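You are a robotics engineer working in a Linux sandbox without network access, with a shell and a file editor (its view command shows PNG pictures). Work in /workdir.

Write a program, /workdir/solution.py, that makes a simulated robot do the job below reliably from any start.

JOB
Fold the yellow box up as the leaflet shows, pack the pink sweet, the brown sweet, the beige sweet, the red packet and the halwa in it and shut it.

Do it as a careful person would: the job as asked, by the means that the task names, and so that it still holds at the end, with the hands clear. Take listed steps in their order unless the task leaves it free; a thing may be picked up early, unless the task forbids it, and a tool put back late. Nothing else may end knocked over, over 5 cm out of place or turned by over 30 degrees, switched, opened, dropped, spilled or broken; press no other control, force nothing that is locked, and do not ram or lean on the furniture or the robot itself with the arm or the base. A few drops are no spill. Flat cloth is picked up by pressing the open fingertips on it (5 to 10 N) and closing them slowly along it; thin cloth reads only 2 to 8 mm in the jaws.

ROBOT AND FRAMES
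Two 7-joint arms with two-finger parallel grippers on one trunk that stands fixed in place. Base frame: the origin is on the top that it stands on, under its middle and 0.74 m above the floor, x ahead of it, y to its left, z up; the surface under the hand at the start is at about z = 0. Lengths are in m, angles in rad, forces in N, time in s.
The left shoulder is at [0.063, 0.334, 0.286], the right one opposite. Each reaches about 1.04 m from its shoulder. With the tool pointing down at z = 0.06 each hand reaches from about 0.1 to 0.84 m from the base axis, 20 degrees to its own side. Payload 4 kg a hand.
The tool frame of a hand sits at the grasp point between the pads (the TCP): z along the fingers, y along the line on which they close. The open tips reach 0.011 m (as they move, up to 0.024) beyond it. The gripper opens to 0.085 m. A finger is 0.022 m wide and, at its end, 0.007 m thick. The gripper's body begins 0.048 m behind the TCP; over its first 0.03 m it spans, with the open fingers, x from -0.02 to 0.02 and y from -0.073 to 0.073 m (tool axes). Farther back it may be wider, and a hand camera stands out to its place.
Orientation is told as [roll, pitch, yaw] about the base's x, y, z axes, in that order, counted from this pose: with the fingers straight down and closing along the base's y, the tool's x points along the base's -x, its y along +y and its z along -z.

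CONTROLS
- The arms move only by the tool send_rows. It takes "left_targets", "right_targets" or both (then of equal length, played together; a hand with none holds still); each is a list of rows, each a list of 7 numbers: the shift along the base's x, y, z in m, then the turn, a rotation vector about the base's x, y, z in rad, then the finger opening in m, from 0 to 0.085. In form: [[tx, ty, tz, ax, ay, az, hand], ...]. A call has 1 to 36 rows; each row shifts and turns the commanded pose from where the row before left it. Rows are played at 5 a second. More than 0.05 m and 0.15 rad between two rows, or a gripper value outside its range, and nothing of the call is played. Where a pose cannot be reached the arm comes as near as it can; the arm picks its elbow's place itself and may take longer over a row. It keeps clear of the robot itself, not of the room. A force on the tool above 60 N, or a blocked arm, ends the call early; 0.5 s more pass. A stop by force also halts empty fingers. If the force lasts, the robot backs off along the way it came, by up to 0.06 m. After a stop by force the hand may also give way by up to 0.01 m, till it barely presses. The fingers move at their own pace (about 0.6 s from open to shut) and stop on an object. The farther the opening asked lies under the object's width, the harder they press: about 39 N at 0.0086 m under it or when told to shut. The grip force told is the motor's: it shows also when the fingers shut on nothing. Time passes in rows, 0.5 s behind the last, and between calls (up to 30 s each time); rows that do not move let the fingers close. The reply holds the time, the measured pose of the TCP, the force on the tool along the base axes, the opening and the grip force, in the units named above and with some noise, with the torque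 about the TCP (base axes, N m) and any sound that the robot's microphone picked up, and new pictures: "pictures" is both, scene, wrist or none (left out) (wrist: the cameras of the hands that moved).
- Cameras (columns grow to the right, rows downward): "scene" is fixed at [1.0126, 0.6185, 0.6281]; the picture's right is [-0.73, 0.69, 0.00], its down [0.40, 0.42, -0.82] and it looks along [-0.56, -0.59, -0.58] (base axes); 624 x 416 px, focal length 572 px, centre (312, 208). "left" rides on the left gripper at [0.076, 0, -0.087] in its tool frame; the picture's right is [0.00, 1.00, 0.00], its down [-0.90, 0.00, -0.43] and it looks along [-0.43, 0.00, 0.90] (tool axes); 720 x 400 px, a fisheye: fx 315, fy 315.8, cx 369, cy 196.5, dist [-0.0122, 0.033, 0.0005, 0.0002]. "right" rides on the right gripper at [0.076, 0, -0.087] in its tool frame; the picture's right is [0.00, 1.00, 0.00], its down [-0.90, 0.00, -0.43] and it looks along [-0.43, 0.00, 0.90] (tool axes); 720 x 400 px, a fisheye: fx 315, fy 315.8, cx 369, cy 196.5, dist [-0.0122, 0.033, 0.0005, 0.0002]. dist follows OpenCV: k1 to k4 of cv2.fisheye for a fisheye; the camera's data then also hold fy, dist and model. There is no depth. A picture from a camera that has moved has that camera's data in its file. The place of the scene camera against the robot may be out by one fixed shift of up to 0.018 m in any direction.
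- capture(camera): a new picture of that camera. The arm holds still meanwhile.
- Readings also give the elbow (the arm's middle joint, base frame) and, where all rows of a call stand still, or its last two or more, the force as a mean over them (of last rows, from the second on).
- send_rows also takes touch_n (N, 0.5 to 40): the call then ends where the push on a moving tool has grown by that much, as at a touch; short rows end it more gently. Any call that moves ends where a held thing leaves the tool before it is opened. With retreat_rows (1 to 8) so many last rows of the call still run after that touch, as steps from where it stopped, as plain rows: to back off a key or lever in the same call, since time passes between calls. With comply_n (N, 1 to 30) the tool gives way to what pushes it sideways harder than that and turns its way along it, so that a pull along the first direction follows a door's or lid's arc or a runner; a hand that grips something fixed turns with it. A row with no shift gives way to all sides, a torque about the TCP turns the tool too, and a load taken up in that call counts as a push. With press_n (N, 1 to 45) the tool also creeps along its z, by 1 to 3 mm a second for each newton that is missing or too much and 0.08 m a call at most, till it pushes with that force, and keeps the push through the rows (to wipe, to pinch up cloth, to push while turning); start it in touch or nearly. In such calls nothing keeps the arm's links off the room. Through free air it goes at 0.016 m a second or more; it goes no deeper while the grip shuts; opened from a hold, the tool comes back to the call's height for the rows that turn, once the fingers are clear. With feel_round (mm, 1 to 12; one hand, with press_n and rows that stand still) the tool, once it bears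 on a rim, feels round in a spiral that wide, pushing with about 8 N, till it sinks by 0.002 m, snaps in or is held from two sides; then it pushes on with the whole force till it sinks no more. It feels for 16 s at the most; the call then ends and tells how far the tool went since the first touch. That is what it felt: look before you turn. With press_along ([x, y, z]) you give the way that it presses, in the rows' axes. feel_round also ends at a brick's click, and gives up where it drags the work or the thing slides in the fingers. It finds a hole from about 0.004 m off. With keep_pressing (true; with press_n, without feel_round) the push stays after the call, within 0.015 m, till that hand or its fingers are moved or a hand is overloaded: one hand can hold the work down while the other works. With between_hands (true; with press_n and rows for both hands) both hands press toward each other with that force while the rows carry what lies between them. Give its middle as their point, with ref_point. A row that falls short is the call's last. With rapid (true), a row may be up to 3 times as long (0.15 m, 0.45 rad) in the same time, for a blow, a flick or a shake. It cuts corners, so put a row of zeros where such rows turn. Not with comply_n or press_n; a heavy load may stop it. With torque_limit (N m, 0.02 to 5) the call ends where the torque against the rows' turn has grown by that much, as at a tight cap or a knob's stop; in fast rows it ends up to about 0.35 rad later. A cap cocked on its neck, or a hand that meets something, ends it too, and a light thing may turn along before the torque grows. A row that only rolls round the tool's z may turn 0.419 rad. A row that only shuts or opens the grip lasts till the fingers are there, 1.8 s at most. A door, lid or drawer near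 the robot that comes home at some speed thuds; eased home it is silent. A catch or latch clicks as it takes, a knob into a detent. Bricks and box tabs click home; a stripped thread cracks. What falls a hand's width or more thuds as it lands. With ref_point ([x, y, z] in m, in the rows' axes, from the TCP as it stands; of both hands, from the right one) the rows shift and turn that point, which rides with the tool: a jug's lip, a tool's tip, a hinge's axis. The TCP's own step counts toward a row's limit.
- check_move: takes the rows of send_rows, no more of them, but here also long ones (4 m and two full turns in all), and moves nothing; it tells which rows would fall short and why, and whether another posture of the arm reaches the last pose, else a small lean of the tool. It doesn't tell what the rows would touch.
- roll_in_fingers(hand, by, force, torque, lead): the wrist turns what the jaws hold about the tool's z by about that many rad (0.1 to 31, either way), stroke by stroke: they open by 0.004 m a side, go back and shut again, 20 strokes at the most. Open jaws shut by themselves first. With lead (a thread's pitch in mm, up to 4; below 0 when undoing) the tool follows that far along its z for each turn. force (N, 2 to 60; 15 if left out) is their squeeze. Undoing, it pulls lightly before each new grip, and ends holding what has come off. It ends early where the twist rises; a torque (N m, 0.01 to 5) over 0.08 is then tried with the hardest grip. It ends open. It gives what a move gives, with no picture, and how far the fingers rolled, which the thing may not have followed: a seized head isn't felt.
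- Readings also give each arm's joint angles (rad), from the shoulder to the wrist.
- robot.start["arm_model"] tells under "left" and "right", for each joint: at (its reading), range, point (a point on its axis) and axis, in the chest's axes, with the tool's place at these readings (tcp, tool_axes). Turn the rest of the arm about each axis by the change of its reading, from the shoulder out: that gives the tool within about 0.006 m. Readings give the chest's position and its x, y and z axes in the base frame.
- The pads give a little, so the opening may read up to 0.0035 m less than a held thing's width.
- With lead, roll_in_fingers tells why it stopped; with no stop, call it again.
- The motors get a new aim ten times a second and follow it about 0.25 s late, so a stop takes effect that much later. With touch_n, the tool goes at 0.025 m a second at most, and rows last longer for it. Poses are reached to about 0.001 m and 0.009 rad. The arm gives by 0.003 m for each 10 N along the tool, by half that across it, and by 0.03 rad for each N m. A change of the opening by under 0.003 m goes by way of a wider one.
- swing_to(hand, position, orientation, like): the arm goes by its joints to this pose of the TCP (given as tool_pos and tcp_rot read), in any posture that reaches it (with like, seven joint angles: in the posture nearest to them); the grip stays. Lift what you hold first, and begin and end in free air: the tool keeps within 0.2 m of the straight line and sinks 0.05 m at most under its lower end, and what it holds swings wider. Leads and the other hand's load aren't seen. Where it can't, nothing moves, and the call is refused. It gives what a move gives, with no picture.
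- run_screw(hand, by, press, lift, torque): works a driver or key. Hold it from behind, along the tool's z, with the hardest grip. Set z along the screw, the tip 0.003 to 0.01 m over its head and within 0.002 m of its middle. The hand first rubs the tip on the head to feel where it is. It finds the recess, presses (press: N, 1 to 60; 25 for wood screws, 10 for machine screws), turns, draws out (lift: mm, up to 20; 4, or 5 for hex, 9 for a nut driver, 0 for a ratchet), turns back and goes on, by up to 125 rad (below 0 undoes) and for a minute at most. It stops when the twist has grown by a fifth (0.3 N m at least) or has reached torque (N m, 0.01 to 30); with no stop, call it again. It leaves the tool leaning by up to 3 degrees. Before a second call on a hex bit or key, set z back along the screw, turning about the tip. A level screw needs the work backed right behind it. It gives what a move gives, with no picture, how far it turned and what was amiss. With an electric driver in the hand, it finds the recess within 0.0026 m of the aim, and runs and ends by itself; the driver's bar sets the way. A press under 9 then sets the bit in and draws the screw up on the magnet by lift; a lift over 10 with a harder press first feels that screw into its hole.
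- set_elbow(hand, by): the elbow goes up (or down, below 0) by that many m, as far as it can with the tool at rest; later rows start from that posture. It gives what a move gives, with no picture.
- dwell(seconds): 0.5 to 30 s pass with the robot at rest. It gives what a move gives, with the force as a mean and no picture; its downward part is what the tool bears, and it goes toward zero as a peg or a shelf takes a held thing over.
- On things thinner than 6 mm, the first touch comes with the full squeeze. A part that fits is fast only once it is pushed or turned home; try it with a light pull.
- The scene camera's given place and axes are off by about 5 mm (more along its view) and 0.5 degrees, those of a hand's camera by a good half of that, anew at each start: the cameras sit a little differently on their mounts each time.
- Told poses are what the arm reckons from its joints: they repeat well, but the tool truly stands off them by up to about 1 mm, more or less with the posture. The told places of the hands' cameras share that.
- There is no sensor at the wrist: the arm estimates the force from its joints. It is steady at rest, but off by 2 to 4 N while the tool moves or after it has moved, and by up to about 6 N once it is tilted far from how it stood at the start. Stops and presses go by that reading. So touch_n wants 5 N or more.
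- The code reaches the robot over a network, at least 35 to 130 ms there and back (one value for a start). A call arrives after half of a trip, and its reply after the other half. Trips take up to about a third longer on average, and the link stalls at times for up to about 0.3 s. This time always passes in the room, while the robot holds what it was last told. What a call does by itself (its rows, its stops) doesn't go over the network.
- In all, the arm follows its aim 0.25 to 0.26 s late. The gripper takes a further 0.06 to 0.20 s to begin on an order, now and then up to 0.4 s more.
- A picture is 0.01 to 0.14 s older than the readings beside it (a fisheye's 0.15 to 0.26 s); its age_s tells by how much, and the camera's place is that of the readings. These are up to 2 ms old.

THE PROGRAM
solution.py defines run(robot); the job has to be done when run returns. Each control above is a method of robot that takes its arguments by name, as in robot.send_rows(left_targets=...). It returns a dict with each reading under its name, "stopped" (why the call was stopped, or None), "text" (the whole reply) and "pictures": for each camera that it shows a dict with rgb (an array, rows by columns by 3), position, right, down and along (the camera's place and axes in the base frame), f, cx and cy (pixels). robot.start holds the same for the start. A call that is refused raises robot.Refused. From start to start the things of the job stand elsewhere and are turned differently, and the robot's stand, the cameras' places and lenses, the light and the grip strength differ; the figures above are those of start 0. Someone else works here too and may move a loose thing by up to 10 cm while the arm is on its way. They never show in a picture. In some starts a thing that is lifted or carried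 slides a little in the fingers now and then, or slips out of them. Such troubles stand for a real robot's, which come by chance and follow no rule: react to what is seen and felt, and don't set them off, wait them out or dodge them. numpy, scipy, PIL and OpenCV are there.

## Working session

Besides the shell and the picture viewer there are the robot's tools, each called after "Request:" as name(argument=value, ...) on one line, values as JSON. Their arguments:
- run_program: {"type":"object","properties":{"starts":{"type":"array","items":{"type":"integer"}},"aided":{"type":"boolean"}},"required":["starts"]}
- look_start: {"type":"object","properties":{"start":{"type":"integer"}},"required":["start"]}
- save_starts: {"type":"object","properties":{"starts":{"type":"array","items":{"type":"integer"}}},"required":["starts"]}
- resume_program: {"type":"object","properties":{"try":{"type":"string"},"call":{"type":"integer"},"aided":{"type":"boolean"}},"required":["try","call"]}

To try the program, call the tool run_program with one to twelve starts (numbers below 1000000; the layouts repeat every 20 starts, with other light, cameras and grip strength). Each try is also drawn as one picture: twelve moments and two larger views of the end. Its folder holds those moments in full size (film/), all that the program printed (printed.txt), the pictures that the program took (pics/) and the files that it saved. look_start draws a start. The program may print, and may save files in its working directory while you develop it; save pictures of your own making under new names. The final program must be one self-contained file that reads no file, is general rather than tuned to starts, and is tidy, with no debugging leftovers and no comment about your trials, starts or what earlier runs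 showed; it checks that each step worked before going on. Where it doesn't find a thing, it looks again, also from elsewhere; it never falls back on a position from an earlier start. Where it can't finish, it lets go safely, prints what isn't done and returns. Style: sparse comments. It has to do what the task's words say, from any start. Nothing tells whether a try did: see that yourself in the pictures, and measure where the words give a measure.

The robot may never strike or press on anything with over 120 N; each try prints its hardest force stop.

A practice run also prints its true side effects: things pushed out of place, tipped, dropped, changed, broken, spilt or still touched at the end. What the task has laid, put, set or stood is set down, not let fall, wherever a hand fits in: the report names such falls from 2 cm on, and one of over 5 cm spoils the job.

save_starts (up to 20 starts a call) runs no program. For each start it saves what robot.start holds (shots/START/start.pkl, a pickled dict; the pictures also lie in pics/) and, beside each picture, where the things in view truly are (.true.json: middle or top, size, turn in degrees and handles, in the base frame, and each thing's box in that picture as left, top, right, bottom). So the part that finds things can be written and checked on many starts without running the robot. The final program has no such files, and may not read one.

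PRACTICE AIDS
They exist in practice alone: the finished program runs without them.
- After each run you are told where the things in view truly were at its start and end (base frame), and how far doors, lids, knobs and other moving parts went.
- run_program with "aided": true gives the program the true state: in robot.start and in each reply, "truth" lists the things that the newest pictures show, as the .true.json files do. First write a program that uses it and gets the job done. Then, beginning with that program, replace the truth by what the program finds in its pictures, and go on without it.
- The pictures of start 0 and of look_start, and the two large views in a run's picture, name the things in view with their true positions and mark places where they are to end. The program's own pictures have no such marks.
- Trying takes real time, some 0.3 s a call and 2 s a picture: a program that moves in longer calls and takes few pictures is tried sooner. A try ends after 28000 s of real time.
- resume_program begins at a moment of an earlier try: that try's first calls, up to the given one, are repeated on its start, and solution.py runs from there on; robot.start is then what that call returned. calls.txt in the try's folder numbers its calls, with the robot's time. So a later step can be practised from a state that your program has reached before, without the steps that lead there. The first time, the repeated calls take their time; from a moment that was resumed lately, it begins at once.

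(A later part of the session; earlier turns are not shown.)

```bash
cd /workdir
cmp solution.py runs/060_start159/solution.py && echo same; sed -n 1,420p solution.py
```

```text
same
"""Folds the yellow box from its flat blank, packs the five sweets in it and shuts it.

Lengths are in m and forces in N. The creases' angles are in degrees, counted from the flat blank.
"""
import re
from collections import namedtuple
from contextlib import suppress

import cv2
import numpy as np
from scipy.optimize import least_squares
from scipy.spatial.transform import Rotation

rad, deg = np.radians, np.degrees
X, Y, Z = np.eye(3)
DOWN = np.diag([-1.0, 1.0, -1.0])
HANDS = ('left', 'right')
TIP = 0.0238
YAW_MID = rad(-145)
SHOULDER = {'left': np.array([0.063, 0.334, 0.286]), 'right': np.array([0.063, -0.334, 0.286])}
WRIST_TO_TIP, FOLDED, EASY_REACH, FULL_REACH = 0.333, 0.25, 0.69, 0.725
COMPLIANCE = np.array([[0.69, 0, 0.25], [0, 0.95, 0], [0.25, 0, 0.67]]) / 1000


class Failed(Exception):
    pass


class Snagged(Exception):
    """A hand ran into something; the stroke is given up so that the robot can look before it goes on."""


def turn(vec):
    return Rotation.from_rotvec(vec).as_matrix()


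def rotvec(matrix):
    return Rotation.from_matrix(matrix).as_rotvec()


def wrap(angle, mid=0.0):
    return (angle - mid + np.pi) % (2 * np.pi) - np.pi + mid


def unit(v):
    return np.asarray(v, float) / np.linalg.norm(v, axis=-1, keepdims=True)


def attitude(yaw, lean_x=0.0, lean_y=0.0):
    """Tool axes for a yaw and a lean of the wrist toward +x and +y, in degrees."""
    return turn(rad([-lean_y, lean_x, 0])) @ turn(Z * rad(yaw)) @ DOWN


def split(axes):
    """Tilt (a rotation vector) and yaw of the tool, the yaw within the wrist's range."""
    side = np.cross(-Z, axes[:, 2])
    tilt = side / max(np.linalg.norm(side), 1e-9) * np.arccos(np.clip(-axes[2, 2], -1, 1))
    flat = turn(-tilt) @ axes
    return tilt, wrap(np.arctan2(-flat[0, 1], flat[1, 1]), YAW_MID)


def tip_length(opening):
    return np.interp(opening, [0, 0.02, 0.04, 0.06, 0.085], [TIP, 0.0234, 0.0216, 0.0182, 0.011])


class Pose:
    def __init__(self, pos, axes, opening):
        self.pos, self.axes, self.opening = np.array(pos, float), axes, float(opening)

    def shifted(self, by):
        return Pose(self.pos + by, self.axes, self.opening)

    def opened(self, opening):
        return Pose(self.pos, self.axes, opening)

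    def above(self, height):
        return self.shifted(Z * max(0, height - self.tip()[2]))

    def tip(self, x=0.0, y=0.0):
        return self.pos + self.axes @ [x, y, tip_length(self.opening)]


def give(hand, pos, force):
    """How far beyond a contact the arm must aim to press on it with this force."""
    out = unit((pos - SHOULDER[hand]) * [1, 1, 0])
    basis = np.array([out, np.cross(Z, out), Z])
    beyond = basis.T @ COMPLIANCE @ basis @ force
    return beyond * min(1, 0.029 / (np.linalg.norm(beyond) + 1e-9))


def pressing(hand, pose, force):
    return pose.shifted(give(hand, pose.pos, force))


def in_reach(hand, pose, reach=EASY_REACH):
    """Leans the tool about its tip where the arm would be too stretched or too folded."""
    tip, axes = pose.tip(), pose.axes
    for _ in range(3):
        home = SHOULDER[hand] - (tip - WRIST_TO_TIP * axes[:, 2])
        excess = np.linalg.norm(home) - np.clip(np.linalg.norm(home), FOLDED, reach)
        axes = turn(unit(np.cross(-axes[:, 2], home)) * excess / WRIST_TO_TIP) @ axes
    return Pose(tip - axes[:, 2] * tip_length(pose.opening), axes, pose.opening)


def against(pose, normal):
    """Backs the shut fingertips off along a surface's normal till they only touch it."""
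    return pose.shifted(normal * (np.abs(normal @ pose.axes[:, :2]) @ [0.011, 0.007]))


def between(a, b, step=0.04, swing=0.13):
    (tilt_a, yaw_a), (tilt_b, yaw_b) = split(a.axes), split(b.axes)
    angle = np.hypot(np.linalg.norm(tilt_b - tilt_a), yaw_b - yaw_a)
    n = int(max(1, np.ceil(np.linalg.norm(b.pos - a.pos) / step), np.ceil(angle / swing)))
    while True:
        poses = [Pose(a.pos + t * (b.pos - a.pos),
                      turn(tilt_a + t * (tilt_b - tilt_a)) @ turn(Z * (yaw_a + t * (yaw_b - yaw_a))) @ DOWN,
                      a.opening + t * (b.opening - a.opening)) for t in np.arange(1, n + 1) / n]
        if all(np.linalg.norm(rotvec(q.axes @ p.axes.T)) < 0.148 for p, q in zip([a] + poses, poses)):
            return poses
        n += 1


class Arms:
    def __init__(self, robot):
        self.robot, self.reply, self.aim, self.clicks = robot, robot.start, {}, 0
        for hand in HANDS:
            self.aim[hand] = self.pose(hand)

    def pose(self, hand):
        axes = Rotation.from_euler('xyz', self.reply[hand + '_tcp_rot']).as_matrix() @ DOWN
        return Pose(self.reply[hand + '_tool_pos'], axes, np.clip(self.width(hand), 0, 0.085))

    def width(self, hand):
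        return self.reply[hand + '_grip_width']

    def force(self, hand):
        return np.array(self.reply[hand + '_force'])

    def resync(self, hand):
        self.aim[hand] = self.pose(hand).opened(self.aim[hand].opening)

    def trim(self, hand):
        """In free air, takes out any offset that a pose out of reach has left between the aim and the tool."""
        if np.linalg.norm(self.lag(hand)) > 0.0025 or np.linalg.norm(rotvec(self.pose(hand).axes @ self.aim[hand].axes.T)) > 0.03:
            self.resync(hand)

    def path(self, hand, poses, step=0.04):
        rows, last = [], self.aim[hand]
        for pose in poses:
            rows += between(last, in_reach(hand, pose, FULL_REACH), step)
            last = rows[-1]
        return rows

    def move(self, step=0.04, left=None, right=None, again=4, **options):
        """Takes each hand through its poses; gives the reason if the motion was stopped."""
        paths = {h: self.path(h, p, step) for h, p in zip(HANDS, (left, right)) if p}
        count = max(map(len, paths.values()))
        for first in range(0, count, 36):
            targets = {}
            for hand, poses in paths.items():
                rows = targets[hand + '_targets'] = []
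                for i in range(first, min(count, first + 36)):
                    a, b = self.aim[hand], poses[min(i, len(poses) - 1)]
                    rows.append([*map(float, b.pos - a.pos), *map(float, rotvec(b.axes @ a.axes.T)), b.opening])
                    self.aim[hand] = b
            self.reply = self.robot.send_rows(**targets, **options)
            text = self.reply['text']
            self.clicks += text.count('click')
            stop = self.reply['stopped'] or ('out of reach' if 'out of reach' in text else None)
            if not stop:
                continue
            slack = {h: [self.aim[h]] for h in HANDS
                     if h not in paths and np.linalg.norm(self.force(h)) < 700 * np.linalg.norm(self.lag(h))}
            for hand in (*paths, *slack):
                self.resync(hand)
            if re.search('passed its limit|was blocked', text):
                raise Snagged(stop)
            # Card that slides between the fingers sets off the alarm for a lost load, which slackens both arms.
            alarm = re.search(r'row (\d+).*left the tool', text)
            if alarm and slack and again >= 0:
                self.move(0.012, again=-1, **slack)
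            if alarm and again > 0:
                rest = {h: poses[min(first + int(alarm[1]), len(poses) - 1):] for h, poses in paths.items()}
                return self.move(step, again=again - 1, **rest, **options)
            return stop

    def go(self, hand, *poses, **options):
        return self.move(**{hand: poses}, **options)

    def rise(self, hand, height):
        """The way up till the fingertips are at this height, first easing off whatever they press on."""
        here, lag = self.aim[hand], self.lag(hand)
        eased = between(here, here.shifted(lag), 0.012) if np.linalg.norm(lag) > 0.004 else [here]
        return eased + [in_reach(hand, eased[-1].above(height))]

    def over(self, hand, pose, height):
        return self.rise(hand, height) + [in_reach(hand, pose.above(height)), pose.shifted(Z * 0.012), pose]

    def lag(self, hand):
        return self.pose(hand).pos - self.aim[hand].pos

    def swing(self, hand, pose, like):
        angles = Rotation.from_matrix(pose.axes @ DOWN).as_euler('xyz')
        self.reply = self.robot.swing_to(hand=hand, position=list(map(float, pose.pos)),
                                         orientation=list(map(float, angles)), like=like)
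        self.resync(hand)


class Frame:
    """A level frame under a thing's middle. The box's x points to its far side, its y to its front wall."""

    def __init__(self, x, y, yaw, z=0.0):
        self.put(x, y, yaw, z)

    def put(self, x, y, yaw, z=0.0):
        self.origin, self.yaw = np.array([x, y, z]), yaw
        self.axes = turn(Z * yaw)

    def world(self, point):
        return self.origin + np.asarray(point, float) @ self.axes.T

    def local(self, point):
        return (np.asarray(point, float) - self.origin) @ self.axes

    def tool(self, point, axes, opening=0.0, x=0.0, y=0.0):
        """The pose that brings the fingertips, or a corner (x, y) of them, to a point of the box."""
        axes = self.axes @ axes
        return Pose(self.world(point) - axes @ [x, y, tip_length(opening)], axes, opening)


SIDE_X, FRONT_Y, EAR_Y, WING_X, INNER_Y, LID_END = 0.0965, 0.0815, 0.0785, 0.0926, 0.136, -0.283
CARD, HINGE_Z, WALL, INNER, TAB, LID, TUCK = 0.003, 0.0015, 0.048, 0.047, 0.003, 0.1537, 0.038
SIDES = {1: 'far', -1: 'near'}

Kind = namedtuple('Kind', 'width length height colour place')
ITEMS = {'pink sweet': Kind(0.04, 0.07, 0.02, (198, 115, 118), (0.054, -0.032)),
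         'brown sweet': Kind(0.04, 0.07, 0.02, (144, 84, 44), (0, -0.032)),
         'beige sweet': Kind(0.04, 0.07, 0.018, (184, 140, 76), (-0.054, -0.032)),
         'red packet': Kind(0.066, 0.046, 0.02, (158, 50, 40), (0.038, 0.038)),
         'halwa': Kind(0.051, 0.051, 0.021, (212, 125, 29), (-0.04, 0.038))}
LABEL, TRAY_Z = (222, 203, 169), 0.004


def cutting_plan():
    """Each panel's parent and its outline on the flat blank, in mm; the first two corners span its crease."""
    def strip(x0, y0, x1, y1):
        return [(-x0, y0), (x0, y0), (x1, y1), (-x1, y1)]

    plan = {'floor': (None, strip(96.5, -81.5, 96.5, 81.5)),
            'front wall': ('floor', strip(96, 81.5, 96, 129.3)),
            'wall top': ('front wall', strip(93, 129.3, 93, 136.3)),
            'inner wall': ('wall top', strip(93, 136.3, 90.6, 183)),
            'back wall': ('floor', strip(96, -81.5, 96, -129.3)),
            'lid': ('back wall', strip(92.6, -129.3, 92.6, -283)),
            'flap': ('lid', strip(86.7, -283, 75.5, -321))}
    for sign, side in SIDES.items():
        for name, parent, outline in (
                ('side', 'floor', [(96.5, -78.5), (96.5, 78.5), (144, 78.5), (144, -78.5)]),
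                ('front ear', side + ' side', [(98, 78.5), (142, 78.5), (142, 119), (131.5, 138.4), (98, 138.4)]),
                ('back ear', side + ' side', [(98, -78.5), (142, -78.5), (142, -113), (132, -132.4), (98, -132.4)]),
                ('tab', 'inner wall', [(34, 183), (70, 183), (68, 186), (36, 186)]),
                ('wing', 'lid', [(92.6, -273.5), (92.6, -133.5), (103, -139), (117, -153), (131, -177), (131, -259.3)])):
            plan[f'{side} {name}'] = parent, [(sign * x, y) for x, y in outline]
    return {name: (parent, np.c_[np.array(outline) / 1000, np.full(len(outline), HINGE_Z)])
            for name, (parent, outline) in plan.items()}


PLAN = cutting_plan()
PANELS = list(PLAN)


class Box(Frame):
    def __init__(self):
        super().__init__(0.55, 0, 0)
        self.angle = dict.fromkeys(PANELS, 0.0)

    def state(self, **angles):
        return np.array([*self.origin[:2], self.yaw, *rad(list({**self.angle, **angles}.values()))])

    def adopt(self, state):
        self.put(*state[:2], wrap(state[2]))
        self.angle = dict(zip(PANELS, deg(state[3:])))


class Card:
    """The blank as jointed slabs. A state is x, y, yaw and the creases' angles."""

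    def __init__(self):
        self.planes = np.tile([0, 0, 1, CARD], (len(PLAN), 8, 1))
        self.planes[:, 1] = [0, 0, -1, 0]
        self.cut = np.zeros(self.planes.shape[:2], bool)
        owner, rim, tangent = [], [], []
        for i, (name, (_, outline)) in enumerate(PLAN.items()):
            creases = [other[:2] for child, (parent, other) in PLAN.items() if name in (child, parent) and 'tab' not in child]
            for j, (a, b) in enumerate(zip(outline, np.roll(outline, -1, 0))):
                out = unit(np.cross(b - a, Z))
                out *= np.sign(out @ (a - outline.mean(0)))
                self.planes[i, j + 2] = [*out, out @ a]
                self.cut[i, j + 2] = not any(np.allclose((crease - a) @ out, 0) for crease in creases)
                count = round(np.linalg.norm(b - a) / 0.007)
                rim += [a + (k + 0.5) / count * (b - a) + Z * face for k in range(count) for face in (-CARD / 2, CARD / 2)]
                owner += [i] * 2 * count
                tangent += [unit(b - a)] * 2 * count
        self.owner, self.rim, self.tangent = np.array(owner), np.array(rim), np.array(tangent)
        self.hinges = np.cross(Z, self.planes[:, 2, :3])

    def fold(self, state, camera):
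        """The turn and the shift that take each panel from the flat blank into a camera's axes."""
        position, axes = camera
        turns, shifts = turn(self.hinges * state[3:, None]), np.zeros((len(PLAN), 3))
        turns[0], shifts[0] = axes.T @ turn(Z * state[2]), ([*state[:2], 0] - position) @ axes
        for i, (parent, outline) in list(enumerate(PLAN.values()))[1:]:
            j = PANELS.index(parent)
            shifts[i] = shifts[j] + turns[j] @ (outline[0] - turns[i] @ outline[0])
            turns[i] = turns[j] @ turns[i]
        return turns, shifts

    def rays(self, folded, chosen=slice(None)):
        turns, shifts = (part[self.owner[chosen]] for part in folded)
        return unit(np.einsum('nij,nj->ni', turns, self.rim[chosen]) + shifts)

    def looks_yellow(self, folded, rays):
        """Whether each ray first meets a face of the card, and not a cut edge or the room."""
        normals = np.einsum('pij,pkj->pki', folded[0], self.planes[..., :3])
        offsets = self.planes[..., 3] + np.einsum('pki,pi->pk', normals, folded[1])
        nearness = (normals / (offsets[..., None] + 1e-12)).astype(np.float32) @ rays.T.astype(np.float32)
        facing = offsets < 0
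        leave = nearness.max(1, initial=0, where=~facing[..., None])
        face = nearness.min(1, initial=1e6, where=(facing & ~self.cut)[..., None])
        enter = np.minimum(face, nearness.min(1, initial=1e6, where=(facing & self.cut)[..., None]))
        enter[enter <= leave] = 0
        first = enter.argmax(0), np.arange(len(rays))
        return (enter[first] > 0) & (enter[first] == face[first])


class Sight:
    """One picture, with how yellow it is and where a gripper hides the view."""

    def __init__(self, picture, mount):
        self.picture, self.mount, self.f = picture, mount, picture['f']
        self.rgb = cv2.GaussianBlur(np.float32(picture['rgb']), (0, 0), 0.6)
        r, g, b = cv2.split(self.rgb)
        self.yellow = np.clip(((g - 0.3 * r - 0.7 * b) / (r + 12) - 0.12) / 0.14, 0, 1)
        dark = np.uint8((self.rgb.max(2) < 110) & (r - b < 0.42 * r + 5))
        dark = cv2.morphologyEx(cv2.medianBlur(dark, 5), cv2.MORPH_OPEN, np.ones((8, 8)))
        self.clear = 1 - np.float32(cv2.dilate(dark, np.ones((11, 11)), borderValue=1))

    def camera(self):
        axes = np.array([self.picture[key] for key in ('right', 'down', 'along')]).T
        return self.picture['position'] + axes @ self.mount[3:], axes @ turn(self.mount[:3])

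    def sample(self, image, rays):
        lens, (x, y, z) = self.picture, np.moveaxis(np.atleast_2d(rays), -1, 0)
        radius = np.hypot(x, y) + 1e-9
        angle = np.minimum(np.arctan2(radius, z), 1.4)
        bent = angle * np.polyval([*lens['dist'][::-1], 1], angle ** 2) if lens.get('model') == 'fisheye' else np.tan(angle)
        columns, rows = lens['cx'] + self.f * bent * x / radius, lens['cy'] + lens.get('fy', self.f) * bent * y / radius
        values = cv2.remap(image, np.float32(columns), np.float32(rows), cv2.INTER_LINEAR)
        return values.reshape(rays.shape[:-1] + image.shape[2:])

    def at(self, image, points):
        position, axes = self.camera()
        return self.sample(image, (points - position) @ axes)


Edges = namedtuple('Edges', 'chosen rays across offsets strength')
Area = namedtuple('Area', 'span spins')
NEARBY, ANYWHERE = Area(0.12, [0]), Area(0.25, rad(range(0, 360, 60)))


class BoxFinder:
    """Fits the jointed card to the borders of the yellow in pictures."""

    def __init__(self):
        self.card, self.tolerance = Card(), 6

    def edges(self, sight, state, reach):
        """The borders that should show, and the best step from yellow within so many pixels of each."""
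        card, folded = self.card, self.card.fold(state, sight.camera())
        rays = card.rays(folded)
        tangents = np.einsum('nij,nj->ni', folded[0][card.owner], card.tangent)
        across, chosen = unit(np.cross(rays, tangents)) / sight.f, np.flatnonzero(sight.sample(sight.clear, rays) > 0.5)

        def change(pixels):
            ray, step = rays[chosen], pixels * across[chosen]
            return np.subtract(*card.looks_yellow(folded, np.r_[ray - step, ray + step]).reshape(2, -1) * 1)

        way = change(0.3)
        chosen, way = chosen[way != 0], way[way != 0]
        across[chosen] *= way[:, None]
        chosen = chosen[change(2) > 0]
        if not len(chosen):
            return Edges(chosen, rays[:0], rays[:0], *np.zeros((2, 0)))
        steps = np.arange(-reach - 2.5, reach + 2.6, 0.5)
        profile = sight.sample(sight.yellow, rays[chosen, None] + across[chosen, None] * steps[:, None])
        fall = cv2.filter2D(profile, -1, np.array([[1, 1, 1, 1, 0.5, 0, -0.5, -1, -1, -1, -1]]) / 4.5)[:, 5:-5]
        fall *= 1 - 0.3 * (steps[5:-5] / reach) ** 2
        return Edges(chosen, rays[chosen], across[chosen] * sight.f ** 2, steps[5:-5][fall.argmax(1)], fall.max(1))

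    def score(self, sights, state, reach):
        """How much border is where the state wants it, less what is missing; and the share found."""
        seen = [self.edges(sight, state, reach) for sight in sights]
        found = np.concatenate([np.clip(edges.strength / 0.5, 0, 1) for edges in seen])
        crowding = np.concatenate([np.exp((edges.rays @ edges.rays.T - 1) * (sight.f / 5) ** 2).sum(1)
                                   for sight, edges in zip(sights, seen)])
        return ((2.2 * found - 1.2) / crowding).sum(), found.sum() / max(len(found), 40)

    def refine(self, sights, start, loose, reaches, mounts=()):
        """Least squares on the pose, on the creases that are loose by so many rad, and on the given cameras' mounts."""
        slack = np.r_[0.02, 0.02, 0.1, np.broadcast_to(loose, len(PLAN)), ([0.006] * 3 + [0.003] * 3) * len(mounts), 0.5]
        free, values = np.flatnonzero(slack), np.r_[start, np.ravel(mounts), 0]

        def settle(x):
            changed = values.copy()
            changed[free] += x * slack[free]
            for mount, new in zip(mounts, changed[len(start):-1].reshape(-1, 6)):
                mount[:] = new
            return changed[:len(start)], changed[-1]

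        def misfit(x):
```

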